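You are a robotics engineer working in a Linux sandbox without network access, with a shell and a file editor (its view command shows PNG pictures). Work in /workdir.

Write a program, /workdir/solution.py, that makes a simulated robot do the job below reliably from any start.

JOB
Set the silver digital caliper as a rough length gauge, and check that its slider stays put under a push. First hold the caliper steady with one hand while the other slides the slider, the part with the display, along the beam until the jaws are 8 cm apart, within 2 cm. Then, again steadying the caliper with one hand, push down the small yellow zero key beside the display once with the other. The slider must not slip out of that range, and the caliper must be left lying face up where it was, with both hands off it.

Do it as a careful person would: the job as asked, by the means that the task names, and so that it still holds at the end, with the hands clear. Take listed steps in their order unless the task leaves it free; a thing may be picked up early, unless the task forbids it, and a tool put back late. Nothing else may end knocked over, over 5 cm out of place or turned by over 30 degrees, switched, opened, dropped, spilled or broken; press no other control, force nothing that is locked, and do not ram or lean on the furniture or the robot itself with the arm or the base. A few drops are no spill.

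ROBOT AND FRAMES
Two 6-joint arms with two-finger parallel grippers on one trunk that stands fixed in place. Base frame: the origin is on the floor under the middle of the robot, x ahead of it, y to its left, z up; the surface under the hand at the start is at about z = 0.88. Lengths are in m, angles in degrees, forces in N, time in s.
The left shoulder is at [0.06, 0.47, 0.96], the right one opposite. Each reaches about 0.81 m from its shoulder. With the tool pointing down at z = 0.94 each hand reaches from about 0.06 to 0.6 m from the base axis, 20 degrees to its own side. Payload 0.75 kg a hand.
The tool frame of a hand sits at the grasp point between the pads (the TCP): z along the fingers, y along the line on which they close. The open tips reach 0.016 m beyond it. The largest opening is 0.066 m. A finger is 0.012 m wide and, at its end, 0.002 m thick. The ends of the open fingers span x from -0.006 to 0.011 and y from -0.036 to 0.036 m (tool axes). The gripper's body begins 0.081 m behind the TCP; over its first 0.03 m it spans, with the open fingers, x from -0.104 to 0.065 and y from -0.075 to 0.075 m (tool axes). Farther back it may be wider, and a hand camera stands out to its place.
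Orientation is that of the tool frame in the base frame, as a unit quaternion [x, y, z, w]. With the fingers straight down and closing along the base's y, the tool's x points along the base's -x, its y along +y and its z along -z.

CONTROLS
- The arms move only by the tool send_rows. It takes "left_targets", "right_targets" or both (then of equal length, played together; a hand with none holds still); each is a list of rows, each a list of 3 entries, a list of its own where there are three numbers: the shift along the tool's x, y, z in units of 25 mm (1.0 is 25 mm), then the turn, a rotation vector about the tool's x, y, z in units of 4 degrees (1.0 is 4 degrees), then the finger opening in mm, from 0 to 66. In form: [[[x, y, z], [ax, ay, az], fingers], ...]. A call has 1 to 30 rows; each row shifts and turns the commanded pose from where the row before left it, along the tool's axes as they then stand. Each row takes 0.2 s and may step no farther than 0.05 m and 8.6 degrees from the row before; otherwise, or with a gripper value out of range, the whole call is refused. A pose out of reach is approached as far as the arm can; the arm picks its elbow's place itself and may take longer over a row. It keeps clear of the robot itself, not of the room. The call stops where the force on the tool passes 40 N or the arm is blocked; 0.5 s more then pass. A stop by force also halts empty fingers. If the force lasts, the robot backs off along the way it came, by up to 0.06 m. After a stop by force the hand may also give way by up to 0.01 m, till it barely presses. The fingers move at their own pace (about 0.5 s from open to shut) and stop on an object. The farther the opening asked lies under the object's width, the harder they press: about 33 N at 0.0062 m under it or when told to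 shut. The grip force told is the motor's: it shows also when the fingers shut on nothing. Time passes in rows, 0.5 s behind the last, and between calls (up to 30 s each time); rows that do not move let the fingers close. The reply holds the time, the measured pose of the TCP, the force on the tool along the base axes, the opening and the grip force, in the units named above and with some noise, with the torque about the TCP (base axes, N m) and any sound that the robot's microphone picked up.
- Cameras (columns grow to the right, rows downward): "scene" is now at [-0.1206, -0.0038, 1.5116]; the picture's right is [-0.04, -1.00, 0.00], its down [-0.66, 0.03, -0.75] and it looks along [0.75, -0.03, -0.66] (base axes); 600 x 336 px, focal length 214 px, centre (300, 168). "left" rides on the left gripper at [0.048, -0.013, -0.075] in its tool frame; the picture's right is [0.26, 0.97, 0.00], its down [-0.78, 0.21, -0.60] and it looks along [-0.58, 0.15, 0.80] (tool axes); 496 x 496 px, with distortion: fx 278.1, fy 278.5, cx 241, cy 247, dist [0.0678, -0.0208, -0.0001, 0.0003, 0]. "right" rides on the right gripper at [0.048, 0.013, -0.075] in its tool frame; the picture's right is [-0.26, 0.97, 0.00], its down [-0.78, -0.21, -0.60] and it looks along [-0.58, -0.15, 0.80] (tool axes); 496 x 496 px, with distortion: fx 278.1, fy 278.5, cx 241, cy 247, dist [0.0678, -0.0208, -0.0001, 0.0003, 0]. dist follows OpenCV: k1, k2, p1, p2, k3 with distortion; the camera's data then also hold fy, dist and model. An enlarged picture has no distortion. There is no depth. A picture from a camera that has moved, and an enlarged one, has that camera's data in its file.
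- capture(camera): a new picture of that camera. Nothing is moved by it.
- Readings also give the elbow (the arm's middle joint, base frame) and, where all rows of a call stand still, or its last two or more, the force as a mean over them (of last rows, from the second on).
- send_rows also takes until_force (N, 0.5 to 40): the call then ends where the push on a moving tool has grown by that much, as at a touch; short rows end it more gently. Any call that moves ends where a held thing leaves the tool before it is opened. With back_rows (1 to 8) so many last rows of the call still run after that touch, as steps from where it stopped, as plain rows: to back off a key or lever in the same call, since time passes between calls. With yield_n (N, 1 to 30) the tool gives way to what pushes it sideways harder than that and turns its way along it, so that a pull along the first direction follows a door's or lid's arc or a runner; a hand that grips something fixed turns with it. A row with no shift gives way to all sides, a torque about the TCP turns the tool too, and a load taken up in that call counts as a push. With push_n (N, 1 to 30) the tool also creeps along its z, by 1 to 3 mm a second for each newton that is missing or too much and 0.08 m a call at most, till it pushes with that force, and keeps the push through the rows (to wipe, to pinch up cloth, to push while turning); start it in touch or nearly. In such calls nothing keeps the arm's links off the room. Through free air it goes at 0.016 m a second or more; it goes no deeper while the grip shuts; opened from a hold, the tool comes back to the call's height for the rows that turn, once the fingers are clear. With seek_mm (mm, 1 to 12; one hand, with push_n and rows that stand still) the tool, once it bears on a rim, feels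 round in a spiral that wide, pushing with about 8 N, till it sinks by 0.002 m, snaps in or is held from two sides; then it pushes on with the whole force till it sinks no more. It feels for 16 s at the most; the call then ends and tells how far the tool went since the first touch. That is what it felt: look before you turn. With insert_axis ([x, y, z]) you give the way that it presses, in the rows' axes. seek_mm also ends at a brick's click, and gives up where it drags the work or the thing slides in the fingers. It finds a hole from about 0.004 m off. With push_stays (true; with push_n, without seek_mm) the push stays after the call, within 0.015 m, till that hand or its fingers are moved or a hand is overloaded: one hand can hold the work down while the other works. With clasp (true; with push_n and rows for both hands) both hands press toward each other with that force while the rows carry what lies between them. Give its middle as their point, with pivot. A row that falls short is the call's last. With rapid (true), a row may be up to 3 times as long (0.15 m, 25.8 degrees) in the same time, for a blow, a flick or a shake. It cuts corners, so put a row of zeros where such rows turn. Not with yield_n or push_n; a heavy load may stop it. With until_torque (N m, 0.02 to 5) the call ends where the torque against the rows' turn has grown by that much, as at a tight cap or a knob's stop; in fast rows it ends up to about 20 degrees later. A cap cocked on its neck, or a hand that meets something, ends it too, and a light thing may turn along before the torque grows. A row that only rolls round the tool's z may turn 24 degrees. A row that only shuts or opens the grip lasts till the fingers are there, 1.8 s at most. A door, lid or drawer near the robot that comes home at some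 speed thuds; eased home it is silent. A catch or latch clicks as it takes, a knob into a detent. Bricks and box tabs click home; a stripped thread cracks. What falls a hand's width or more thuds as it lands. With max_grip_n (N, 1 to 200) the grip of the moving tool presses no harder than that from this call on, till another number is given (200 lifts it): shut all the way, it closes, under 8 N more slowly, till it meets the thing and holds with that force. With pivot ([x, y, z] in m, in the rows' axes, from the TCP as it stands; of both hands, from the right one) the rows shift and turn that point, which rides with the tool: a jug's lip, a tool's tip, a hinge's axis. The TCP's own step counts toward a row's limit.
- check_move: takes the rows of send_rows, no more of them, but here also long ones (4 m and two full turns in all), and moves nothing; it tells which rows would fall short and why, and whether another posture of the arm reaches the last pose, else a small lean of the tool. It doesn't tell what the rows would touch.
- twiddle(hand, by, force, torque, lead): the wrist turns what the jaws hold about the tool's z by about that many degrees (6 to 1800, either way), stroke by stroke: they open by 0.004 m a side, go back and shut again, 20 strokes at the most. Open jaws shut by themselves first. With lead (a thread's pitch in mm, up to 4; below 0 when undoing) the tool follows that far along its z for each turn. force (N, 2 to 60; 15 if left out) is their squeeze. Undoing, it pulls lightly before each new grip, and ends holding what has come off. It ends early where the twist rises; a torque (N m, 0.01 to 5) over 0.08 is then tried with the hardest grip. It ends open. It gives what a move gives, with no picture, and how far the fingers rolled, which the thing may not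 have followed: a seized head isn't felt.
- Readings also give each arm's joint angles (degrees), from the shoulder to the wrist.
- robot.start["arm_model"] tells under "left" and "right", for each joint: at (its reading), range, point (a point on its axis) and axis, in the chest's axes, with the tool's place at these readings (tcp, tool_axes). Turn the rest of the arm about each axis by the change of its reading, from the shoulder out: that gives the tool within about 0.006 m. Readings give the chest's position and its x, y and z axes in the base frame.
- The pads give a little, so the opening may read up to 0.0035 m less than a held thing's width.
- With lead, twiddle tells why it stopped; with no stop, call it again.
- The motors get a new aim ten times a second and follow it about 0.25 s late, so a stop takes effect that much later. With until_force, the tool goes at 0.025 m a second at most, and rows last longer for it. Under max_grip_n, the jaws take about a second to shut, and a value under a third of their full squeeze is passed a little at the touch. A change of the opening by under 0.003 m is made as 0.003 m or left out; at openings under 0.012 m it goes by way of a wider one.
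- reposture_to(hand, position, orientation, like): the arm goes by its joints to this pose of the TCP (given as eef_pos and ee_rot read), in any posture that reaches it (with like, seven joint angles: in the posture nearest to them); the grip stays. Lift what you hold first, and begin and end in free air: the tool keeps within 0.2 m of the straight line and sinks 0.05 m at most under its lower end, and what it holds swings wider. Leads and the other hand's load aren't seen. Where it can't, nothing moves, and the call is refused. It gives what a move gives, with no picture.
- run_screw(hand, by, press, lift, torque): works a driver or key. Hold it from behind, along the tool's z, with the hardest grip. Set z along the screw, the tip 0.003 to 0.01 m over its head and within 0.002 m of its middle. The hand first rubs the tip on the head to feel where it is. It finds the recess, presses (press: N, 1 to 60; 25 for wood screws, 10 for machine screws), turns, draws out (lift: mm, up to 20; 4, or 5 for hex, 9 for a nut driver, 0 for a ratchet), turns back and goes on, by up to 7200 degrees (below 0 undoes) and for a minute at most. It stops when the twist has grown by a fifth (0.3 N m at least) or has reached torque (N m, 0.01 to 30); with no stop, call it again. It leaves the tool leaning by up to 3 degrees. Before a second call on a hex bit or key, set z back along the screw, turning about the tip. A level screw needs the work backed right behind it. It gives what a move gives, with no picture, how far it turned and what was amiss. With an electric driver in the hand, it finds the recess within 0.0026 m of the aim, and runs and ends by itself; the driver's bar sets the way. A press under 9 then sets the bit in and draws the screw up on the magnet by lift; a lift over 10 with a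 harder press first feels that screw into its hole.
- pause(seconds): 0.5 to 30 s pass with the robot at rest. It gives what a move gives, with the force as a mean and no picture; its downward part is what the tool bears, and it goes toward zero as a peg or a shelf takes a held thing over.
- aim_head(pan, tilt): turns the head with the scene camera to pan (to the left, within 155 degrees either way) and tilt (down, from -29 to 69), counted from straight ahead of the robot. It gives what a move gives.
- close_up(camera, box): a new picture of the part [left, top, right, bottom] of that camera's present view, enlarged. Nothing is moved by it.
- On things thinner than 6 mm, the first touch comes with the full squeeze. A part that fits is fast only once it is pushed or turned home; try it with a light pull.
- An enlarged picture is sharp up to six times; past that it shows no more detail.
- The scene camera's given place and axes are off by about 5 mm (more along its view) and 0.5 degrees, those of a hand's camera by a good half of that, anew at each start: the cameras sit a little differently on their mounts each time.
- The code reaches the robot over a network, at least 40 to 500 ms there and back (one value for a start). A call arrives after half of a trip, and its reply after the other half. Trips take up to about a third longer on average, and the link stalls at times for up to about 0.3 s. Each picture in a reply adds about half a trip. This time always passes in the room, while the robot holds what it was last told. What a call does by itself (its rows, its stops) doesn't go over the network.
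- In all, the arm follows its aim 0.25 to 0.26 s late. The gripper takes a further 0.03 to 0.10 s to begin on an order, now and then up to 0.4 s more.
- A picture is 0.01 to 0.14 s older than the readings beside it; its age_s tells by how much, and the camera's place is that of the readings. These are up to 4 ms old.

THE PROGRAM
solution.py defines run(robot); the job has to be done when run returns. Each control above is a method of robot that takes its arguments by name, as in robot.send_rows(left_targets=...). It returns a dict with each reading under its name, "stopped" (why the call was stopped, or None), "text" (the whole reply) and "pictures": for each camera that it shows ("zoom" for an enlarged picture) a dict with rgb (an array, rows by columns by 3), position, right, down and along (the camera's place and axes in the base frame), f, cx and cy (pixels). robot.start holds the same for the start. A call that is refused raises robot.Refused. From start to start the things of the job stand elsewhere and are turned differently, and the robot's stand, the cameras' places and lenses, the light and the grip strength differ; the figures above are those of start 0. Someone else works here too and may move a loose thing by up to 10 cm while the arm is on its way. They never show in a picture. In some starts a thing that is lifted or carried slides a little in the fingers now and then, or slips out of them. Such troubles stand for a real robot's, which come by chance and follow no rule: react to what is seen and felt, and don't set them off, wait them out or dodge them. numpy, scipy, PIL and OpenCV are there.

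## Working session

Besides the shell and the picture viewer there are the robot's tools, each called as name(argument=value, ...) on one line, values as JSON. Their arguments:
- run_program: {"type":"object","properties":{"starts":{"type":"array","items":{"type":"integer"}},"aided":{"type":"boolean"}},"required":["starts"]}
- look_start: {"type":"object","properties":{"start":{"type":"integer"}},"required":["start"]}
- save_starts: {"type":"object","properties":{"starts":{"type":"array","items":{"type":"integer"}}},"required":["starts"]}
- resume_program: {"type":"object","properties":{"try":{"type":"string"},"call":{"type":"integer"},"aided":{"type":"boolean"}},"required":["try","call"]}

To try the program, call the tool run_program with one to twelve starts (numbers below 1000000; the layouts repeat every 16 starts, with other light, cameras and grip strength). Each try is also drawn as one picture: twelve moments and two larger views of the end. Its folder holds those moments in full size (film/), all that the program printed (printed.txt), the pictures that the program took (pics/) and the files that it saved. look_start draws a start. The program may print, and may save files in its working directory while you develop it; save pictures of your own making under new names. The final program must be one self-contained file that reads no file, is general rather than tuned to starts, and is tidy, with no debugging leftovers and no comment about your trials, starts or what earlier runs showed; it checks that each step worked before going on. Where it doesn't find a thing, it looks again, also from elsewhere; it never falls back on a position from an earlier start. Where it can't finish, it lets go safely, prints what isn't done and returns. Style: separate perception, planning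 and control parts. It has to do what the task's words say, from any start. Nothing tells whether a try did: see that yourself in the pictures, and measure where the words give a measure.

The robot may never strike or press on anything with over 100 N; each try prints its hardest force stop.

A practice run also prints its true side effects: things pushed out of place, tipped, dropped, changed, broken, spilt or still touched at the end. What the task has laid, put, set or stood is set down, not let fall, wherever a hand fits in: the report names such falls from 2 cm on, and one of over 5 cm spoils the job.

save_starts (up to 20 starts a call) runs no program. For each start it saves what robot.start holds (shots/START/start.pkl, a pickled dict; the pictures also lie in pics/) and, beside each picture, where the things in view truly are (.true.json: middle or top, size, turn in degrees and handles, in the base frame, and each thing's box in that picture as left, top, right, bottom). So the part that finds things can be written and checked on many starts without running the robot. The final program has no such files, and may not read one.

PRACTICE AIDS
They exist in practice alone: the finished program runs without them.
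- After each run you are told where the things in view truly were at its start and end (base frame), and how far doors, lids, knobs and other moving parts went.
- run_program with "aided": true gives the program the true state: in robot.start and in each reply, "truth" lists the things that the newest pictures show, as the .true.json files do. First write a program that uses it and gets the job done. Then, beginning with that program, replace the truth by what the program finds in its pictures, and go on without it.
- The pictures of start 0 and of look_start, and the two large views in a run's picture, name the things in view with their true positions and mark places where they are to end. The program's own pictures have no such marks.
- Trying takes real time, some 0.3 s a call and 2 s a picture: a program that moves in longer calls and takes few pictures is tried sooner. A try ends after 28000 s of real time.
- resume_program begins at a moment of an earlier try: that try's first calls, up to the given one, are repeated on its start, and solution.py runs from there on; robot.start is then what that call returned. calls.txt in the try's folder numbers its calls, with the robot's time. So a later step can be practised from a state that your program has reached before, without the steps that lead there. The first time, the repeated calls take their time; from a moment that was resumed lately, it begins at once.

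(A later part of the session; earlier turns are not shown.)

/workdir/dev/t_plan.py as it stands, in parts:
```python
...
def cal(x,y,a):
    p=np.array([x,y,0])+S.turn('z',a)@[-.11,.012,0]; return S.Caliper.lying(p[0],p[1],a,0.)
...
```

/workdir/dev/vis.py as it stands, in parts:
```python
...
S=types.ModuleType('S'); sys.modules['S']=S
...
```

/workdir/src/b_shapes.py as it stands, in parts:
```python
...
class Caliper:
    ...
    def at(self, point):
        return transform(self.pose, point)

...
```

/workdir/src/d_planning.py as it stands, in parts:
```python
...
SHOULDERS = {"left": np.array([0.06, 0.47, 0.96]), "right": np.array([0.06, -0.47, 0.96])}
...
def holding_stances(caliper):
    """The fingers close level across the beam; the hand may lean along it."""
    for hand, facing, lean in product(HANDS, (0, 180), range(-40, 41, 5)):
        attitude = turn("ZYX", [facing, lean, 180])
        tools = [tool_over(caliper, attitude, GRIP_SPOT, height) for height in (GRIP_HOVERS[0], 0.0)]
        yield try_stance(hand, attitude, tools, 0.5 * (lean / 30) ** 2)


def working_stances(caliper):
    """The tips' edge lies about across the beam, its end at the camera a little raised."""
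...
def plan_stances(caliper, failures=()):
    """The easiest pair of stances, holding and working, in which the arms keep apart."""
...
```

View /workdir/runs/026_start70/film.png

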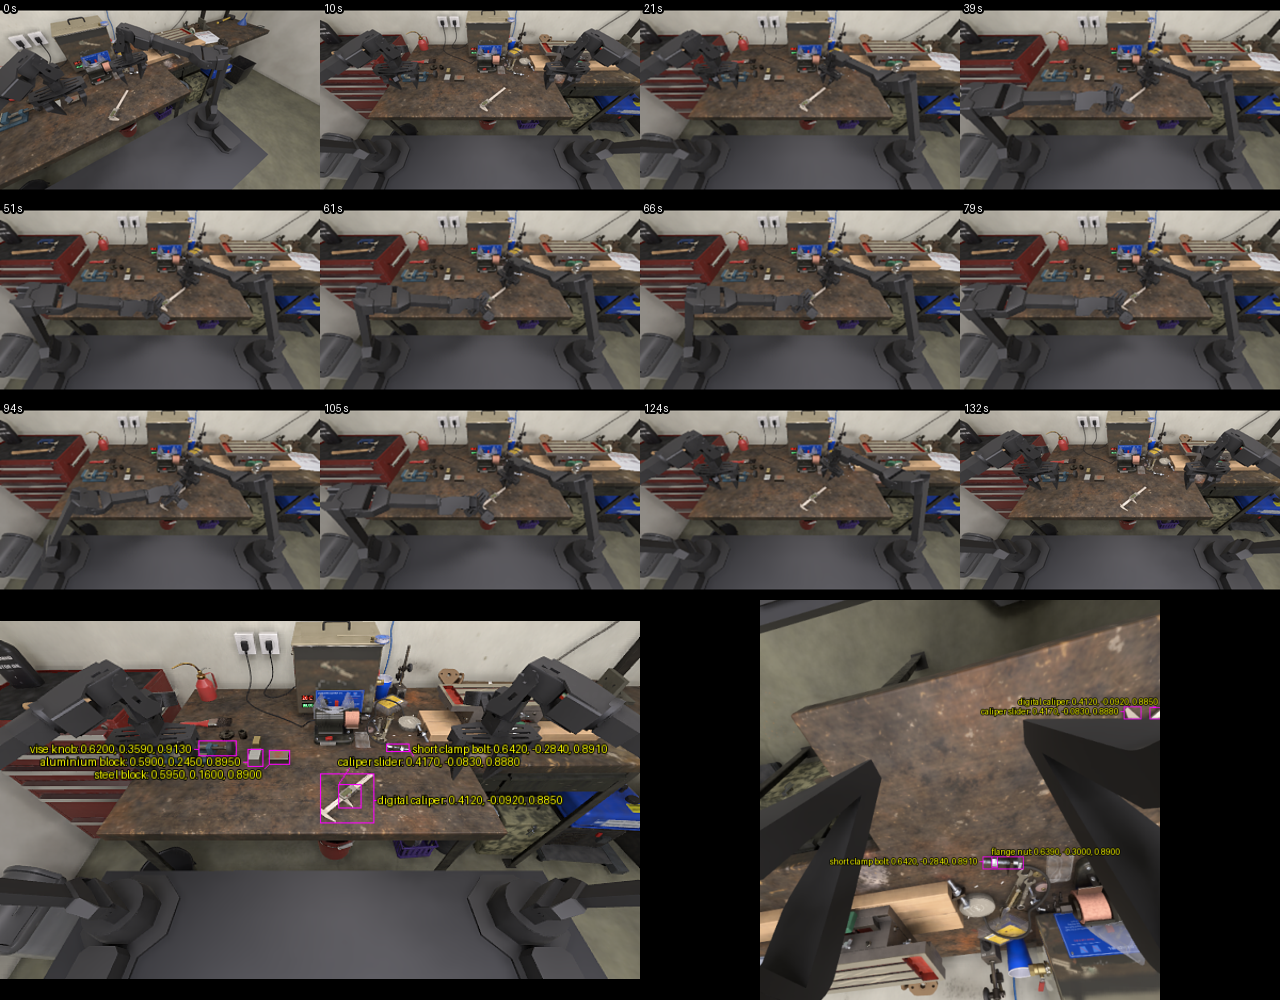

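run_program(starts=[72,73,74,75,76,77,78,79])

```text
start 72: the program ran to its end; ended at 126 s after 68 calls; force stops 0; side effects: none; picture: runs/027_start72/film.png
truly, at the start (base frame, m): digital caliper middle [0.407, 0.002, 0.884], turned -79.0 degrees; caliper slider middle [0.403, 0.079, 0.889], slid to -0.0 (shut 0.0, open 0.15); caliper power key middle [0.391, 0.094, 0.897], slid to -0.0 (shut 0.0, open 0.001); aluminium block middle [0.54, 0.245, 0.895], turned -90.0 degrees; steel block middle [0.545, 0.16, 0.89], turned -90.0 degrees; vise knob middle [0.57, 0.36, 0.913], turned to -0.0 degrees (shut 0.0, open 360.0); brass block middle [0.63, 0.255, 0.892], turned -90.0 degrees; grinder switch middle [0.636, -0.025, 0.905], turned to -12.0 degrees (shut -12.0, open 12.0); short clamp bolt middle [0.592, -0.284, 0.891], turned 77.0 degrees; short bolt's clamp plate middle [0.61, -0.268, 0.892], slid to 0.011 (shut 0.0, open 0.066); flange nut middle [0.589, -0.3, 0.89], turned 77.0 degrees; small plastic bag middle [0.656, -0.159, 0.883]
truly, at the end (base frame, m): digital caliper middle [0.409, 0.002, 0.885], turned -79.0 degrees; caliper slider middle [0.42, 0.0, 0.888], slid to 0.0809 (shut 0.0, open 0.15); caliper zero key middle [0.412, -0.005, 0.896], slid to -0.0 (shut 0.0, open 0.001); aluminium block middle [0.54, 0.245, 0.895], turned -90.0 degrees; vise knob middle [0.57, 0.36, 0.913], turned to -0.0 degrees (shut 0.0, open 360.0); steel block middle [0.545, 0.16, 0.89], turned -90.0 degrees; flange nut middle [0.589, -0.3, 0.89], turned 77.0 degrees; caliper power key middle [0.408, 0.015, 0.896], slid to -0.0 (shut 0.0, open 0.001); short clamp bolt middle [0.592, -0.284, 0.891], turned 77.0 degrees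; vise jaw middle [0.57, 0.49, 0.913], slid to -0.0 (shut -0.04, open 0.044); short bolt's clamp plate middle [0.61, -0.268, 0.892], slid to 0.011 (shut 0.0, open 0.066); caliper lock screw middle [0.439, 0.011, 0.885], turned to 0.0 degrees (shut 0.0, open 180.0); drill vise middle [0.57, 0.49, 0.903], turned -90.0 degrees; brass block middle [0.63, 0.255, 0.892], turned -90.0 degrees
truly, parts that move: caliper slider slides from 0 (shut) to 150 (open) mm: -0 at the start, -0 to 80.9 on the way, 80.9 at the end; caliper power key slides from 0 (shut) to 1 (open) mm: -0 at the start, -0 to -0 on the way, -0 at the end; vise knob turns from 0 (shut) to 360 (open) degrees: -0 at the start, -0 to -0 on the way, -0 at the end; grinder switch turns from -12 (shut) to 12 (open) degrees: -12 at the start, -12 to -12 on the way, -12 at the end; short bolt's clamp plate slides from 0 (shut) to 66 (open) mm: 11 at the start, 11 to 11 on the way, 11 at the end; vise jaw slides from -40 (shut) to 44 (open) mm: -0 at the start, -0 to -0 on the way, -0 at the end; caliper zero key slides from 0 (shut) to 1 (open) mm: -0 at the start, -0 to 1 on the way, -0 at the end; pink grinding wheel turns from 0 (shut) to 360 (open) degrees: -0 at the start, -0 to -0 on the way, -0 at the end
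Done: the zero key is pressed and the jaws stay 81 mm apart.

start 73: the program ran to its end; ended at 122 s after 68 calls; force stops 0; side effects: none; picture: runs/027_start73/film.png
truly, at the start (base frame, m): digital caliper middle [0.359, -0.079, 0.884], turned -74.0 degrees; caliper slider middle [0.349, -0.002, 0.889], slid to -0.0 (shut 0.0, open 0.15); caliper zero key middle [0.341, -0.008, 0.896], slid to -0.0 (shut 0.0, open 0.001); caliper power key middle [0.335, 0.011, 0.897], slid to -0.0 (shut 0.0, open 0.001); caliper lock screw middle [0.366, 0.011, 0.886], turned to 0.0 degrees (shut 0.0, open 180.0); flange nut middle [0.639, -0.2, 0.89], turned 77.0 degrees; short clamp bolt middle [0.642, -0.184, 0.891], turned 77.0 degrees; short bolt's clamp plate middle [0.66, -0.168, 0.892], slid to 0.011 (shut 0.0, open 0.066); steel block middle [0.595, 0.26, 0.89], turned -90.0 degrees
truly, at the end (base frame, m): digital caliper middle [0.358, -0.079, 0.885], turned -74.0 degrees; caliper slider middle [0.369, -0.081, 0.888], slid to 0.082 (shut 0.0, open 0.15); caliper zero key middle [0.361, -0.087, 0.896], slid to -0.0 (shut 0.0, open 0.001); caliper power key middle [0.356, -0.068, 0.896], slid to -0.0 (shut 0.0, open 0.001); caliper lock screw middle [0.387, -0.068, 0.885], turned to 0.0 degrees (shut 0.0, open 180.0); aluminium block middle [0.59, 0.345, 0.895], turned -90.0 degrees; steel block middle [0.595, 0.26, 0.89], turned -90.0 degrees; vise knob middle [0.62, 0.46, 0.913], turned to -0.0 degrees (shut 0.0, open 360.0)
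truly, parts that move: caliper slider slides from 0 (shut) to 150 (open) mm: -0 at the start, -0 to 82 on the way, 82 at the end; caliper zero key slides from 0 (shut) to 1 (open) mm: -0 at the start, -0 to 1 on the way, -0 at the end; caliper power key slides from 0 (shut) to 1 (open) mm: -0 at the start, -0 to -0 on the way, -0 at the end; caliper lock screw turns from 0 (shut) to 180 (open) degrees: 0 at the start, 0 to 0 on the way, 0 at the end; short bolt's clamp plate slides from 0 (shut) to 66 (open) mm: 11 at the start, 11 to 11 on the way, 11 at the end; vise knob turns from 0 (shut) to 360 (open) degrees: -0 at the start, -0 to -0 on the way, -0 at the end; long bolt's clamp plate slides from 0 (shut) to 76 (open) mm: 31.5 at the start, 31.5 to 31.5 on the way, 31.5 at the end; grinder switch turns from -12 (shut) to 12 (open) degrees: -12 at the start, -12 to -12 on the way, -12 at the end
Done: the zero key is pressed and the jaws stay 82 mm apart.

start 74: the program ran to its end; ended at 145 s after 68 calls; force stops 0; side effects: none; picture: runs/027_start74/film.png
truly, at the start (base frame, m): digital caliper middle [0.415, -0.027, 0.884], turned -88.0 degrees; caliper slider middle [0.422, 0.051, 0.889], slid to -0.0 (shut 0.0, open 0.15); steel block middle [0.595, 0.26, 0.89], turned -90.0 degrees; aluminium block middle [0.59, 0.345, 0.895], turned -90.0 degrees; short clamp bolt middle [0.642, -0.184, 0.891], turned 77.0 degrees; flange nut middle [0.639, -0.2, 0.89], turned 77.0 degrees; grinder switch middle [0.686, 0.075, 0.905], turned to -12.0 degrees (shut -12.0, open 12.0)
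truly, at the end (base frame, m): digital caliper middle [0.417, -0.028, 0.885], turned -89.0 degrees; caliper slider middle [0.427, -0.032, 0.888], slid to 0.0807 (shut 0.0, open 0.15); caliper zero key middle [0.418, -0.035, 0.896], slid to -0.0 (shut 0.0, open 0.001); aluminium block middle [0.59, 0.345, 0.895], turned -90.0 degrees; caliper power key middle [0.418, -0.015, 0.896], slid to -0.0 (shut 0.0, open 0.001); steel block middle [0.595, 0.26, 0.89], turned -90.0 degrees; caliper lock screw middle [0.448, -0.023, 0.885], turned to 0.0 degrees (shut 0.0, open 180.0); vise knob middle [0.62, 0.459, 0.913], turned to -0.0 degrees (shut 0.0, open 360.0)
truly, parts that move: caliper slider slides from 0 (shut) to 150 (open) mm: -0 at the start, -0 to 80.7 on the way, 80.7 at the end; grinder switch turns from -12 (shut) to 12 (open) degrees: -12 at the start, -12 to -12 on the way, -12 at the end; vise knob turns from 0 (shut) to 360 (open) degrees: -0 at the start, -0 to -0 on the way, -0 at the end; caliper zero key slides from 0 (shut) to 1 (open) mm: -0 at the start, -0 to 1 on the way, -0 at the end; caliper power key slides from 0 (shut) to 1 (open) mm: -0 at the start, -0 to -0 on the way, -0 at the end; short bolt's clamp plate slides from 0 (shut) to 66 (open) mm: 11 at the start, 11 to 11 on the way, 11 at the end; long bolt's clamp plate slides from 0 (shut) to 76 (open) mm: 31.5 at the start, 31.5 to 31.5 on the way, 31.5 at the end; pink grinding wheel turns from 0 (shut) to 360 (open) degrees: -0 at the start, -0 to -0 on the way, -0 at the end
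Done: the zero key is pressed and the jaws stay 81 mm apart.

start 75: the program ran to its end; ended at 132 s after 69 calls; force stops 0; side effects: none; picture: runs/027_start75/film.png
truly, at the start (base frame, m): digital caliper middle [0.383, -0.128, 0.884], turned -65.0 degrees; caliper slider middle [0.36, -0.054, 0.889], slid to -0.0 (shut 0.0, open 0.15); caliper zero key middle [0.353, -0.06, 0.896], slid to -0.0 (shut 0.0, open 0.001); caliper power key middle [0.344, -0.042, 0.897], slid to -0.0 (shut 0.0, open 0.001); caliper lock screw middle [0.375, -0.038, 0.886], turned to 0.0 degrees (shut 0.0, open 180.0); steel block middle [0.595, 0.16, 0.89], turned -90.0 degrees; aluminium block middle [0.59, 0.245, 0.895], turned -90.0 degrees; short clamp bolt middle [0.642, -0.284, 0.891], turned 77.0 degrees; flange nut middle [0.639, -0.3, 0.89], turned 77.0 degrees; short bolt's clamp plate middle [0.66, -0.268, 0.892], slid to 0.011 (shut 0.0, open 0.066)
truly, at the end (base frame, m): digital caliper middle [0.387, -0.13, 0.885], turned -65.0 degrees; caliper slider middle [0.397, -0.127, 0.888], slid to 0.0787 (shut 0.0, open 0.15); caliper zero key middle [0.39, -0.133, 0.896], slid to -0.0 (shut 0.0, open 0.001); caliper power key middle [0.381, -0.115, 0.896], slid to -0.0 (shut 0.0, open 0.001); caliper lock screw middle [0.412, -0.111, 0.885], turned to 0.0 degrees (shut 0.0, open 180.0); aluminium block middle [0.59, 0.245, 0.895], turned -90.0 degrees; vise knob middle [0.62, 0.36, 0.913], turned to -0.0 degrees (shut 0.0, open 360.0); steel block middle [0.595, 0.16, 0.89], turned -90.0 degrees; flange nut middle [0.639, -0.3, 0.89], turned 77.0 degrees; short clamp bolt middle [0.642, -0.284, 0.891], turned 77.0 degrees
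truly, parts that move: caliper slider slides from 0 (shut) to 150 (open) mm: -0 at the start, -0 to 78.7 on the way, 78.7 at the end; caliper zero key slides from 0 (shut) to 1 (open) mm: -0 at the start, -0 to 1 on the way, -0 at the end; caliper power key slides from 0 (shut) to 1 (open) mm: -0 at the start, -0 to -0 on the way, -0 at the end; caliper lock screw turns from 0 (shut) to 180 (open) degrees: 0 at the start, 0 to 0 on the way, 0 at the end; short bolt's clamp plate slides from 0 (shut) to 66 (open) mm: 11 at the start, 11 to 11 on the way, 11 at the end; vise knob turns from 0 (shut) to 360 (open) degrees: -0 at the start, -0 to -0 on the way, -0 at the end; vise jaw slides from -40 (shut) to 44 (open) mm: -0 at the start, -0 to -0 on the way, -0 at the end; grinder switch turns from -12 (shut) to 12 (open) degrees: -12 at the start, -12 to -12 on the way, -12 at the end
Done: the zero key is pressed and the jaws stay 79 mm apart.

start 76: the program ran to its end; ended at 118 s after 68 calls; force stops 0; side effects: none; picture: runs/027_start76/film.png
truly, at the start (base frame, m): digital caliper middle [0.478, -0.07, 0.884], turned -100.0 degrees; caliper slider middle [0.502, 0.004, 0.889], slid to -0.0 (shut 0.0, open 0.15); caliper zero key middle [0.492, 0.003, 0.896], slid to -0.0 (shut 0.0, open 0.001); flange nut middle [0.639, -0.2, 0.89], turned 77.0 degrees; short clamp bolt middle [0.642, -0.184, 0.891], turned 77.0 degrees; short bolt's clamp plate middle [0.66, -0.169, 0.892], slid to 0.011 (shut 0.0, open 0.066); steel block middle [0.595, 0.26, 0.89], turned -90.0 degrees
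truly, at the end (base frame, m): digital caliper middle [0.48, -0.07, 0.885], turned -100.0 degrees; caliper slider middle [0.49, -0.074, 0.888], slid to 0.0793 (shut 0.0, open 0.15); caliper zero key middle [0.48, -0.075, 0.896], slid to -0.0 (shut 0.0, open 0.001); aluminium block middle [0.59, 0.345, 0.895], turned -90.0 degrees; caliper power key middle [0.484, -0.055, 0.896], slid to -0.0 (shut 0.0, open 0.001); steel block middle [0.595, 0.26, 0.89], turned -90.0 degrees; caliper lock screw middle [0.512, -0.07, 0.885], turned to 0.0 degrees (shut 0.0, open 180.0); vise knob middle [0.62, 0.459, 0.913], turned to -0.0 degrees (shut 0.0, open 360.0); nylon offcut middle [0.631, -0.258, 0.881], turned -65.0 degrees
truly, parts that move: caliper slider slides from 0 (shut) to 150 (open) mm: -0 at the start, -0 to 79.3 on the way, 79.3 at the end; caliper zero key slides from 0 (shut) to 1 (open) mm: -0 at the start, -0 to 1 on the way, -0 at the end; short bolt's clamp plate slides from 0 (shut) to 66 (open) mm: 11 at the start, 11 to 11 on the way, 11 at the end; vise knob turns from 0 (shut) to 360 (open) degrees: -0 at the start, -0 to -0 on the way, -0 at the end; caliper power key slides from 0 (shut) to 1 (open) mm: -0 at the start, -0 to -0 on the way, -0 at the end; long bolt's clamp plate slides from 0 (shut) to 76 (open) mm: 31.5 at the start, 31.5 to 31.5 on the way, 31.5 at the end; pink grinding wheel turns from 0 (shut) to 360 (open) degrees: -0 at the start, -0 to -0 on the way, -0 at the end; caliper lock screw turns from 0 (shut) to 180 (open) degrees: 0 at the start, 0 to 0 on the way, 0 at the end
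Done: the zero key is pressed and the jaws stay 79 mm apart.

start 77: the program ran to its end; ended at 129 s after 69 calls; force stops 0; side effects: none; picture: runs/027_start77/film.png
truly, at the start (base frame, m): digital caliper middle [0.321, 0.047, 0.884], turned -159.0 degrees; caliper slider middle [0.397, 0.065, 0.889], slid to -0.0 (shut 0.0, open 0.15); aluminium block middle [0.54, 0.245, 0.895], turned -90.0 degrees; steel block middle [0.545, 0.16, 0.89], turned -90.0 degrees; vise knob middle [0.57, 0.36, 0.913], turned to -0.0 degrees (shut 0.0, open 360.0); grinder switch middle [0.636, -0.025, 0.905], turned to -12.0 degrees (shut -12.0, open 12.0); brass block middle [0.63, 0.255, 0.892], turned -90.0 degrees; short clamp bolt middle [0.592, -0.284, 0.891], turned 77.0 degrees; small plastic bag middle [0.656, -0.159, 0.883]; short bolt's clamp plate middle [0.61, -0.268, 0.892], slid to 0.011 (shut 0.0, open 0.066)
truly, at the end (base frame, m): digital caliper middle [0.321, 0.048, 0.885], turned -158.0 degrees; caliper slider middle [0.322, 0.037, 0.888], slid to 0.0801 (shut 0.0, open 0.15); caliper zero key middle [0.315, 0.044, 0.896], slid to -0.0 (shut 0.0, open 0.001); caliper power key middle [0.334, 0.052, 0.896], slid to -0.0 (shut 0.0, open 0.001); aluminium block middle [0.54, 0.245, 0.895], turned -90.0 degrees; vise knob middle [0.57, 0.36, 0.913], turned to -0.0 degrees (shut 0.0, open 360.0); caliper lock screw middle [0.337, 0.021, 0.885], turned to 0.0 degrees (shut 0.0, open 180.0); flange nut middle [0.589, -0.3, 0.89], turned 77.0 degrees; steel block middle [0.545, 0.16, 0.89], turned -90.0 degrees; short clamp bolt middle [0.592, -0.284, 0.891], turned 77.0 degrees; short bolt's clamp plate middle [0.61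, -0.268, 0.892], slid to 0.011 (shut 0.0, open 0.066); drill vise middle [0.57, 0.49, 0.903], turned -90.0 degrees; brass block middle [0.63, 0.255, 0.892], turned -90.0 degrees
truly, parts that move: caliper slider slides from 0 (shut) to 150 (open) mm: -0 at the start, -0 to 80.1 on the way, 80.1 at the end; vise knob turns from 0 (shut) to 360 (open) degrees: -0 at the start, -0 to -0 on the way, -0 at the end; grinder switch turns from -12 (shut) to 12 (open) degrees: -12 at the start, -12 to -12 on the way, -12 at the end; short bolt's clamp plate slides from 0 (shut) to 66 (open) mm: 11 at the start, 11 to 11 on the way, 11 at the end; vise jaw slides from -40 (shut) to 44 (open) mm: -0 at the start, -0 to -0 on the way, -0 at the end; caliper zero key slides from 0 (shut) to 1 (open) mm: -0 at the start, -0 to 1 on the way, -0 at the end; caliper power key slides from 0 (shut) to 1 (open) mm: -0 at the start, -0 to -0 on the way, -0 at the end; caliper lock screw turns from 0 (shut) to 180 (open) degrees: 0 at the start, 0 to 0 on the way, 0 at the end
Done: the zero key is pressed and the jaws stay 80 mm apart.

start 78: the program ran to its end; ended at 128 s after 70 calls; force stops 0; side effects: none; picture: runs/027_start78/film.png
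truly, at the start (base frame, m): digital caliper middle [0.427, -0.07, 0.884], turned -124.0 degrees; caliper slider middle [0.479, -0.013, 0.889], slid to -0.0 (shut 0.0, open 0.15); caliper zero key middle [0.47, -0.01, 0.896], slid to -0.0 (shut 0.0, open 0.001); aluminium block middle [0.59, 0.095, 0.895], turned -90.0 degrees; steel block middle [0.595, 0.01, 0.89], turned -90.0 degrees; vise knob middle [0.62, 0.21, 0.913], turned to -0.0 degrees (shut 0.0, open 360.0); grinder switch middle [0.686, -0.175, 0.905], turned to -12.0 degrees (shut -12.0, open 12.0)
truly, at the end (base frame, m): digital caliper middle [0.43, -0.07, 0.885], turned -124.0 degrees; caliper slider middle [0.437, -0.078, 0.888], slid to 0.0801 (shut 0.0, open 0.15); caliper zero key middle [0.428, -0.076, 0.896], slid to -0.0 (shut 0.0, open 0.001); caliper power key middle [0.439, -0.059, 0.896], slid to -0.0 (shut 0.0, open 0.001); caliper lock screw middle [0.458, -0.083, 0.885], turned to 0.0 degrees (shut 0.0, open 180.0); vise jaw middle [0.62, 0.34, 0.913], slid to -0.0 (shut -0.04, open 0.044); drill vise middle [0.62, 0.34, 0.903], turned -90.0 degrees; vise knob middle [0.62, 0.21, 0.913], turned to -0.0 degrees (shut 0.0, open 360.0)
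truly, parts that move: caliper slider slides from 0 (shut) to 150 (open) mm: -0 at the start, -0 to 80.1 on the way, 80.1 at the end; caliper zero key slides from 0 (shut) to 1 (open) mm: -0 at the start, -0 to 1 on the way, -0 at the end; vise knob turns from 0 (shut) to 360 (open) degrees: -0 at the start, -0 to -0 on the way, -0 at the end; grinder switch turns from -12 (shut) to 12 (open) degrees: -12 at the start, -12 to -12 on the way, -12 at the end; vise jaw slides from -40 (shut) to 44 (open) mm: -0 at the start, -0 to -0 on the way, -0 at the end; caliper power key slides from 0 (shut) to 1 (open) mm: -0 at the start, -0 to -0 on the way, -0 at the end; short bolt's clamp plate slides from 0 (shut) to 66 (open) mm: 11 at the start, 11 to 11 on the way, 11 at the end; pink grinding wheel turns from 0 (shut) to 360 (open) degrees: -0 at the start, -0 to -0 on the way, -0 at the end
Done: the zero key is pressed and the jaws stay 80 mm apart.

start 79: the program ran to its end; ended at 138 s after 70 calls; force stops 0; side effects: none; picture: runs/027_start79/film.png
truly, at the start (base frame, m): digital caliper middle [0.356, 0.089, 0.884], turned -139.0 degrees; caliper slider middle [0.421, 0.131, 0.889], slid to -0.0 (shut 0.0, open 0.15); caliper zero key middle [0.413, 0.136, 0.896], slid to -0.0 (shut 0.0, open 0.001); caliper power key middle [0.428, 0.149, 0.897], slid to -0.0 (shut 0.0, open 0.001); steel block middle [0.595, 0.21, 0.89], turned -90.0 degrees; aluminium block middle [0.59, 0.295, 0.895], turned -90.0 degrees; front handwheel grip middle [0.604, -0.608, 0.934], turned to 0.0 degrees (shut 0.0, open 360.0); front handwheel middle [0.647, -0.639, 0.946], turned to -0.1 degrees (shut 0.0, open 360.0); vise knob middle [0.62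, 0.41, 0.913], turned to -0.0 degrees (shut 0.0, open 360.0)
truly, at the end (base frame, m): digital caliper middle [0.351, 0.094, 0.885], turned -139.0 degrees; caliper slider middle [0.354, 0.082, 0.888], slid to 0.0823 (shut 0.0, open 0.15); caliper zero key middle [0.346, 0.087, 0.896], slid to -0.0 (shut 0.0, open 0.001); caliper power key middle [0.361, 0.1, 0.896], slid to -0.0 (shut 0.0, open 0.001); caliper lock screw middle [0.373, 0.072, 0.885], turned to 0.0 degrees (shut 0.0, open 180.0); aluminium block middle [0.59, 0.295, 0.895], turned -90.0 degrees; steel block middle [0.595, 0.21, 0.89], turned -90.0 degrees; vise knob middle [0.62, 0.41, 0.913], turned to -0.0 degrees (shut 0.0, open 360.0); flange nut middle [0.639, -0.25, 0.89], turned 77.0 degrees
truly, parts that move: caliper slider slides from 0 (shut) to 150 (open) mm: -0 at the start, -0 to 82.3 on the way, 82.3 at the end; caliper zero key slides from 0 (shut) to 1 (open) mm: -0 at the start, -0 to 1 on the way, -0 at the end; caliper power key slides from 0 (shut) to 1 (open) mm: -0 at the start, -0 to -0 on the way, -0 at the end; front handwheel grip turns from 0 (shut) to 360 (open) degrees: 0 at the start, 0 to 0 on the way, 0 at the end; front handwheel turns from 0 (shut) to 360 (open) degrees: -0.1 at the start, -0.1 to -0.1 on the way, -0.1 at the end; vise knob turns from 0 (shut) to 360 (open) degrees: -0 at the start, -0 to -0 on the way, -0 at the end; caliper lock screw turns from 0 (shut) to 180 (open) degrees: 0 at the start, 0 to 0 on the way, 0 at the end; short bolt's clamp plate slides from 0 (shut) to 66 (open) mm: 11 at the start, 11 to 11 on the way, 11 at the end
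Done: the zero key is pressed and the jaws stay 83 mm apart.
```

```bash
cd /workdir && python dev/sum.py 027 2>&1 | cut -c1-200; ls runs/027_start79 runs/027_start79/film; grep -n "press_key" -A 14 runs/027_start79/dev.log | cut -c1-200
```

```text
## 027_start72 PLAN right [180. -25.  -0.] 0.3 [ 90. -12. -20.] 0.2 find take meas push meas pres meas let_ find
   push -1/-0/0.2 -1/0/0.2 -1/0/0.2 -1/1/0.1 -1/0/0.1 -0/-0/-0.1 -0/-1/-0.1
   worst 0.71 LOOK23 hand b124/124 h0/0 s142/253 t0/0 st [ 0.2 -0.6  0.1  0.9 -0.2  0.4  0.3] gap 80.2 tip [116.3 -12.5  23.
   maxF 25 heard ['click'] stopped []
## 027_start73 PLAN right [180. -15.  -0.] 0.1 [ 75. -12. -30.] 0.8 find take meas push meas pres meas let_ find
   push -3/0/-0.3 -3/0/-0.2 -2/0/-0.6 -2/-0/-1.5 -2/-0/-1.6 -2/-0/-1.6 -2/-1/-1.6
   worst 0.85 LOOK23 hand b99/99 h0/0 s198/250 t0/0 st [-0.5  0.2 -0.5  0.  -0.4  0.6  0.3] gap 81.3 tip [116.6 -11.9  24.5]
   maxF 23 heard ['click'] stopped []
## 027_start74 PLAN right [180. -20.  -0.] 0.2 [ 90. -22. -20.] 0.6 find take meas push meas pres meas let_ find
   push -1/-0/0.3 -1/1/0.4 -1/1/0.4 -1/1/0.2 -1/1/0.6 -1/0/0.2 -1/1/0.3
   worst 0.76 LOOK23 hand b157/157 h0/0 s129/221 t0/0 st [-0.4 -0.2 -0.   0.2 -0.7  0.4  0.6] gap 80.0 tip [114.9 -12.2  23.
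   maxF 25 heard ['click'] stopped []
## 027_start75 PLAN right [180. -10.  -0.] 0.1 [ 75. -22. -30.] 2.3 find take meas push meas pres meas let_ find
   push -3/-1/0.4 -3/-2/0.5 -3/-1/0.8 -3/-1/0.5 -3/-1/0.6 -3/-1/0.4 -2/-1/-0.1
   worst 0.68 LOOK20 hand b52/58 h0/103 s191/197 t0/0 st [ 0.1 -0.  -0.4 -0.   0.  -0.2 -0.1] gap 82.2 tip [79.9 -0.7 -0.1] 
   maxF 31 heard ['click'] stopped []
## 027_start76 PLAN right [180. -15.  -0.] 0.1 [105. -22. -30.] 2.3 find take meas push meas pres meas let_ find
   push (0./0.6) (0.6/1.) -1/-2/0.0 -1/-1/-0.3 -1/-0/-0.3 -1/1/-0.2 -1/1/-0.2
   worst 0.89 LOOK12 hand b0/0 h0/0 s79/89 t0/0 st [-0.  -0.  -0.1 -0.2  0.   0.1  0. ] gap 0.0 tip [-8.3 -1.7  1.3] was [-8
   maxF 32 heard ['click'] stopped []
## 027_start77 PLAN right [180. -20.  -0.] 0.2 [ 90. -22. -20.] 0.4 find take meas push meas pres meas let_ find
   push -1/-2/0.3 -1/-2/0.6 -2/-1/0.8 -2/-0/1.1 -2/0/1.1 -2/0/1.2 -2/-1/1.2
   worst 0.92 LOOK19 hand b118/118 h0/0 s138/161 t0/0 st [ 0.2  0.   1.2 -0.5  1.3  0.1  0. ] gap 79.8 tip [77.8 -0.6  1.2] 
   maxF 22 heard ['click'] stopped []
## 027_start78 PLAN right [180. -25.  -0.] 2.0 [135. -12. -30.] 1.7 find take meas push meas pres meas let_ find
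   push (-0.2/0.1) -1/-0/2.0 -1/-1/2.1 -2/0/2.4 -2/1/2.5 -2/1/2.3 -2/-0/2.3
   worst 0.95 LOOK20 hand b96/96 h0/0 s326/348 t0/0 st [ 0.   0.1 -0.4 -0.8 -0.7 -0.2  0.9] gap 80.0 tip [114.5 -10.8  27.2]
   maxF 29 heard ['click'] stopped []
## 027_start79 PLAN right [180. -20.  -0.] 0.2 [ 75. -12. -20.] 0.3 find take meas push meas pres meas let_ find
   push -3/0/-0.2 -3/0/-0.6 -3/-1/-0.9 -2/-1/-0.9 -3/-1/-0.5 -3/-1/-1.0 -2/-2/-1.2
   worst 0.91 LOOK11 hand b111/111 h124/124 s248/298 t0/0 st [-0.3  0.2  0.   0.4  0.   0.3  0. ] gap 0.1 tip [-7.5 -1.4 37.
   maxF 24 heard ['click'] stopped []
runs/027_start79:
calls.pkl
calls.txt
dev.log
film
film.png
fit_01.pkl
fit_02.pkl
fit_03.pkl
fit_04.pkl
fit_05.pkl
fit_06.pkl
fit_07.pkl
fit_08.pkl
fit_09.pkl
fit_10.pkl
fit_11.pkl
fit_12.pkl
fit_13.pkl
fit_14.pkl
fit_15.pkl
fit_16.pkl
fit_17.pkl
fit_18.pkl
fit_19.pkl
fit_20.pkl
fit_21.pkl
fit_22.pkl
fit_23.pkl
fit_24.pkl
fit_25.pkl
ov_01head.jpg
ov_02head.jpg
ov_03hand.jpg
ov_04head.jpg
ov_05hand.jpg
ov_06head.jpg
ov_07hand.jpg
ov_08hand.jpg
ov_09head.jpg
ov_10hand.jpg
ov_11hand.jpg
ov_12hand.jpg
ov_13hand.jpg
ov_14hand.jpg
ov_15hand.jpg
ov_16hand.jpg
ov_17hand.jpg
ov_18hand.jpg
ov_19hand.jpg
ov_20hand.jpg
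ov_21hand.jpg
ov_22hand.jpg
ov_23hand.jpg
ov_24hand.jpg
ov_25head.jpg
pics
printed.txt
solution.py

runs/027_start79/film:
00_0s.png
01_9s.png
02_23s.png
03_34s.png
04_49s.png
05_60s.png
06_72s.png
07_84s.png
08_98s.png
09_116s.png
10_130s.png
11_138s.png
48:== press_key
49-92s c51 l tip [115.2 -11.5  49.9] err [-0.9  0.4  0.3] 0.5 F [-4.  19.   0.3] w 66.0  
50-  LOOK22 hand b57/57 h0/0 s347/350 t0/0 st [-0.1  0.2  0.3  0.2 -0.4  0.2  0. ] gap 81.9 tip [114.7 -12.8  49.4] was [115.2 -11.5  49.9] 
51-98s c54 l tip [117.  -11.1  27.4] err [-0.2  0.8  3.8] 0.8 F [-1.1  1.6  4.8] w 0.0  
52-  LOOK23 hand b88/88 h0/0 s228/229 t0/0 st [-0.6 -0.1  0.   0.4 -1.2  0.2  0.4] gap 82.1 tip [116.7 -11.8  27.2] was [117.  -11.1  27.4] 
53-100s c56 l tip [116.5 -11.3  16.3] err [-1.3  0.6  1.1] 0.3 F [-0.6  2.9  5.7] w 0.0  
54-  TEXT heard: click
55-== measure_gap
56-106s c59 l tip [ -0.4 -23.8  75.8] err [ 1.1  0.1 -0.1] 0.3 F [  9.4 -18.6  -4.7] w 0.0  
57-  LOOK24 hand b124/124 h193/193 s281/281 t0/0 st [ 0.3 -0.1 -0.3 -0.2  0.7 -0.3 -0. ] gap 82.0 tip [ -0.8 -21.5  76.7] was [ -1.6 -23.6  75.8] 
58-== let_go
59-117s c63 l tip [  26.5 -240.7  216.8] err [ 0.6 -2.6  4.1] 0.9 F [-3.4 12.2  6. ] w 66.0  
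60-123s c65 r tip [207.8  -2.2  78. ] err [ 0.8  1.1 -7.7] 1.0 F [-11.4  -6.6  -4. ] w 36.2  
61-135s c67 r tip [422.3 237.9 232.9] err [ 2.  -1.9  4. ] 0.9 F [-10.   -1.2   3.7] w 66.0  
62-== find_caliper
```

```bash
cd /workdir && ls dev && cat dev/t_plan.py | head -40; nproc; grep -h "truly, at the start" -r runs/026*/printed.txt | head -1; cat runs/027_start79/printed.txt | head
```

```text
__pycache__
ba.pkl
ba.py
footer.py
ik.py
kin.py
lib.py
mont.py
p_press.py
replay.py
src_ctx2
sum.py
t_drift.py
t_fingers.py
t_hand.py
t_lag.py
t_lag2.py
t_lag3.py
t_mount.py
t_mount2.py
t_plan.py
t_plan2.py
t_plan3.py
t_scan.py
t_sight.py
t_sight2.py
vis.py
x_moved.py
x_press.py
from vis import *
L=[(.429,.016,-91),(.366,-.063,-96),(.417,.014,-138),(.391,-.106,-22),(.408,.042,-107),(.363,-.08,-63),(.408,-.088,-45),(.337,-.088,-117),(.407,.002,-79),(.359,-.079,-74),(.415,-.026,-88),(.383,-.128,-65),(.478,-.07,-100),(.321,.047,-159),(.427,-.07,-124),(.356,.089,-139)]
def cal(x,y,a):
    p=np.array([x,y,0])+S.turn('z',a)@[-.11,.012,0]; return S.Caliper.lying(p[0],p[1],a,0.)
def show(tag,k):
    t=time.time()
    try: h,w=S.plan_stances(k)
    except S.JobError: print(tag,'NONE',f'{time.time()-t:.1f}'); return
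    eul=lambda R:np.round(S.Rotation.from_matrix(R@S.turn('x',180)).as_euler('ZYX',degrees=True)).astype(int)
    q=lambda s,p:np.round(S.joints_for(s.hand,S.tool_over(k,s.attitude,p))).astype(int)
    print(tag,f'{time.time()-t:.1f}',h.hand[0],eul(h.attitude),f'{h.cost:.1f}',q(h,S.GRIP_SPOT),'|',eul(w.attitude),f'{w.cost:.1f}',q(w,S.ZERO_KEY+[.08,0,0]),f'{1e3*S.room_between(h.balls[len(h.balls)//2:],w.balls):.0f}')
if __name__=='__main__':
    for i,l in enumerate(L): show(i,cal(*l))
2
Done: the zero key is pressed and the jaws stay 83 mm apart.
```

```bash
cd /workdir/dev && cat vis.py | head -20; cat > t_plan4.py <<'E'
from t_plan import *
rng=np.random.default_rng(5)
none=[];costs=[]
for i in range(200):
    x,y,a=rng.uniform(.31,.49),rng.uniform(-.135,.10),rng.uniform(-165,-15)
    try:
        h,w=S.plan_stances(cal(x,y,a)); costs.append((h.cost+w.cost,x,y,a,h.hand))
    except S.JobError: none.append((round(x,3),round(y,3),round(a)))
print(len(none),none)
c=np.array([k[0] for k in costs]); print(np.percentile(c,[50,75,90,95,99]))
for k in sorted(costs)[-12:]: print('%.1f %.3f %.3f %.0f %s'%k)
print(sum(k[4]=='left' for k in costs))
E
time python t_plan4.py
```

```text
import sys, json, pickle, time, glob, numpy as np, cv2
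np.set_printoptions(suppress=True,precision=2,linewidth=200)
import types
S=types.ModuleType('S'); sys.modules['S']=S
exec(''.join(open(f).read() for f in sorted(glob.glob('/workdir/src/[a-z]_*.py'))),S.__dict__)
def load(path):
    j=json.load(open(path[:-4]+'.json')); j['rgb']=cv2.imread(path)[...,::-1]; return j
def overlay(view,model,state,scale=1.5,text=''):
    im=cv2.resize(view.rgb[...,::-1].astype('u1'),None,fx=scale,fy=scale,interpolation=cv2.INTER_CUBIC)
    cs,_=cv2.findContours(cv2.resize(view.covered,im.shape[1::-1],interpolation=0),cv2.RETR_LIST,cv2.CHAIN_APPROX_SIMPLE)
    cv2.drawContours(im,cs,-1,(255,128,0),1)
    e,px,n,w=model.layout(view,state); sh=view.shows(px); err=S.find_steps(view,px,n,2,.14)
    for p,s,r in zip(px,sh,err):
        if s: cv2.circle(im,tuple(int(v) for v in np.round(((p+.5)*scale-.5)*16)),16,(0,255,0) if abs(r)<1.2 else (0,0,255),-1,cv2.LINE_AA,4)
    cv2.putText(im,text,(4,14),0,.45,(0,255,255))
    return im
def sheet(ims,cols,out='/workdir/m1.png'):
    h=max(i.shape[0] for i in ims);w=max(i.shape[1] for i in ims)
    m=np.zeros((h*((len(ims)+cols-1)//cols),w*cols,3),'u1')
    for k,i in enumerate(ims): m[k//cols*h:k//cols*h+i.shape[0],k%cols*w:k%cols*w+i.shape[1]]=i
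38 [(0.388, 0.094, -30), (0.436, -0.03, -45), (0.462, -0.049, -22), (0.424, -0.047, -45), (0.479, 0.098, -56), (0.424, 0.085, -26), (0.372, 0.083, -32), (0.465, -0.056, -46), (0.349, 0.006, -32), (0.432, 0.05, -24), (0.458, -0.081, -34), (0.431, -0.09, -16), (0.359, -0.02, -27), (0.385, 0.006, -18), (0.476, -0.111, -37), (0.454, -0.131, -155), (0.483, -0.102, -48), (0.395, -0.024, -33), (0.451, -0.132, -15), (0.459, -0.134, -156), (0.489, 0.076, -45), (0.378, 0.037, -54), (0.348, 0.02, -42), (0.483, -0.13, -137), (0.386, -0.006, -48), (0.427, 0.002, -23), (0.479, 0.065, -40), (0.431, -0.09, -22), (0.412, 0.0, -31), (0.352, -0.01, -16), (0.34, 0.063, -49), (0.329, -0.001, -17), (0.482, 0.019, -41), (0.48, -0.12, -158), (0.329, 0.025, -31), (0.454, -0.028, -24), (0.376, 0.023, -42), (0.459, -0.006, -26)]
[1.62 2.96 4.42 5.11 7.59]
4.9 0.392 -0.110 -159 right
4.9 0.357 0.077 -15 left
5.1 0.481 -0.108 -104 right
5.1 0.437 -0.135 -89 right
5.8 0.460 -0.130 -81 right
6.1 0.456 -0.099 -58 right
6.6 0.433 -0.130 -26 right
6.8 0.481 -0.118 -86 right
7.2 0.323 0.067 -41 left
7.5 0.321 0.084 -42 left
7.7 0.467 -0.134 -135 right
8.9 0.463 -0.128 -145 right
3
real	0m45.131s
user	0m45.287s
sys	0m0.040s
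```

```bash
cd /workdir/dev && cat x_moved.py; cat > t_plan5.py <<'E'
from t_plan import *
rng=np.random.default_rng(6)
rows=[]
while len(rows)<400:
    x,y,a=rng.uniform(.30,.50),rng.uniform(-.15,.11),rng.uniform(-165,-15)
    k=cal(x,y,a)
    tail=np.linalg.norm((k.at(S.GRIP_SPOT)-S.SHOULDERS['right'])[:2]); sl=np.linalg.norm((k.at([.11,0,0])-S.SHOULDERS['left'])[:2])
    H=[s for s in S.holding_stances(k) if s]; W=[s for s in S.working_stances(k) if s]
    try:
        h,w=S.plan_stances(k); c=(h.cost,w.cost)
    except S.JobError: c=(np.inf,np.inf)
    rows.append((x,y,a,tail,sl,*c,sum(s.hand=='right' for s in H),sum(s.hand=='left' for s in W),sum(s.hand=='left' for s in H),sum(s.hand=='right' for s in W)))
R=np.array(rows); np.save('plan5.npy',R)
for t,s in ((.555,.695),(.57,.71),(.59,.72),(1,1)):
    m=(R[:,3]<t)&(R[:,4]<s); c=R[m,5]+R[m,6]
    print(t,s,m.sum(),'none',np.isinf(c).sum(),'>4',(c>4).sum(),'>6',(c>6).sum())
print(np.round(R[np.isinf(R[:,5])&(R[:,3]<.6)],3))
E
time python t_plan5.py
```

```text
_find = Job.find_caliper
def _fc(self):
    first = self.caliper is None
    _find(self)
    if first:
        rng = np.random.default_rng(int(abs(self.caliper.pose[0, 3]) * 1e6))
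        for _ in range(30):
            r, a, y = rng.uniform(.02, .1), rng.uniform(0, 2 * np.pi), rng.uniform(-20, 20)
            c = centred_caliper(self.caliper.middle + [r * np.cos(a), r * np.sin(a), 0], heading(self.caliper.pose) + y, 0.0)
            try: _plan(c)
            except JobError: continue
            if c.middle[0] < .5: break
        _say("MOVED (belief)", r, np.degrees(a), y)
        self.caliper = c
Job.find_caliper = _fc
0.555 0.695 221 none 1 >4 10 >6 1
0.57 0.71 258 none 4 >4 21 >6 7
0.59 0.72 294 none 14 >4 38 >6 17
1 1 400 none 90 >4 129 >6 101
[[   0.48   -0.13 -129.18    0.43    0.75     inf     inf   29.      0.      0.     33.  ]
 [   0.38   -0.01  -34.7     0.59    0.57     inf     inf    0.     53.      3.     97.  ]
 [   0.34   -0.03  -16.87    0.57    0.57     inf     inf   11.     47.      3.    121.  ]
 [   0.32    0.04  -42.54    0.56    0.5      inf     inf    0.    125.     11.     63.  ]
 [   0.46   -0.14 -132.15    0.42    0.74     inf     inf   24.      0.      0.     41.  ]
 [   0.49   -0.06  -61.44    0.59    0.68     inf     inf    0.      9.      0.     46.  ]
 [   0.45   -0.09  -55.64    0.55    0.68     inf     inf    0.     12.      0.     90.  ]
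 [   0.49   -0.13  -85.99    0.5     0.75     inf     inf   32.      0.      0.     61.  ]
 [   0.45   -0.14 -158.6     0.41    0.73     inf     inf   32.      0.      0.     48.  ]
 [   0.44   -0.15 -148.7     0.39    0.73     inf     inf   20.      0.      0.     56.  ]
 [   0.32    0.02  -37.07    0.56    0.51     inf     inf    0.    104.     10.     88.  ]
 [   0.43   -0.02  -51.85    0.58    0.61     inf     inf    0.     39.      0.     62.  ]
 [   0.37    0.01  -35.14    0.59    0.55     inf     inf    0.     66.      5.     87.  ]
 [   0.49   -0.11  -57.27    0.57    0.72     inf     inf    0.      2.      0.     90.  ]
 [   0.42   -0.07  -26.41    0.59    0.64     inf     inf    6.     23.      0.    114.  ]
 [   0.47   -0.11  -53.16    0.56    0.71     inf     inf    6.      2.      0.    100.  ]
 [   0.49   -0.11 -164.22    0.46    0.74     inf     inf   28.      0.      0.     24.  ]
 [   0.46   -0.12  -33.65    0.58    0.71     inf     inf    8.      3.      0.    118.  ]
 [   0.43   -0.15 -149.76    0.38    0.73     inf     inf   25.      0.      0.     62.  ]
 [   0.48   -0.13  -91.45    0.49    0.73     inf     inf   32.      0.      0.     54.  ]
 [   0.47   -0.15 -104.05    0.45    0.75     inf     inf   32.      0.      0.     57.  ]
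 [   0.44   -0.03  -48.62    0.58    0.63     inf     inf    0.     32.      0.     70.  ]
 [   0.48   -0.14  -99.85    0.47    0.74     inf     inf   32.      0.      0.     49.  ]
 [   0.44   -0.1   -39.28    0.56    0.68     inf     inf   10.     11.      0.    112.  ]
 [   0.5    -0.11  -76.48    0.54    0.73     inf     inf   20.      0.      0.     52.  ]
 [   0.46   -0.14 -136.33    0.41    0.75     inf     inf   17.      0.      0.     41.  ]
 [   0.49   -0.12  -59.94    0.56    0.73     inf     inf    0.      0.      0.     86.  ]
 [   0.34    0.04  -35.91    0.59    0.51     inf     inf    0.    116.     10.     64.  ]
 [   0.42   -0.08  -24.73    0.59    0.65     inf     inf    7.     19.      0.    118.  ]
 [   0.42   -0.04  -48.5     0.57    0.63     inf     inf    0.     32.      0.     85.  ]]
real	2m46.324s
user	2m46.412s
sys	0m0.056s
```

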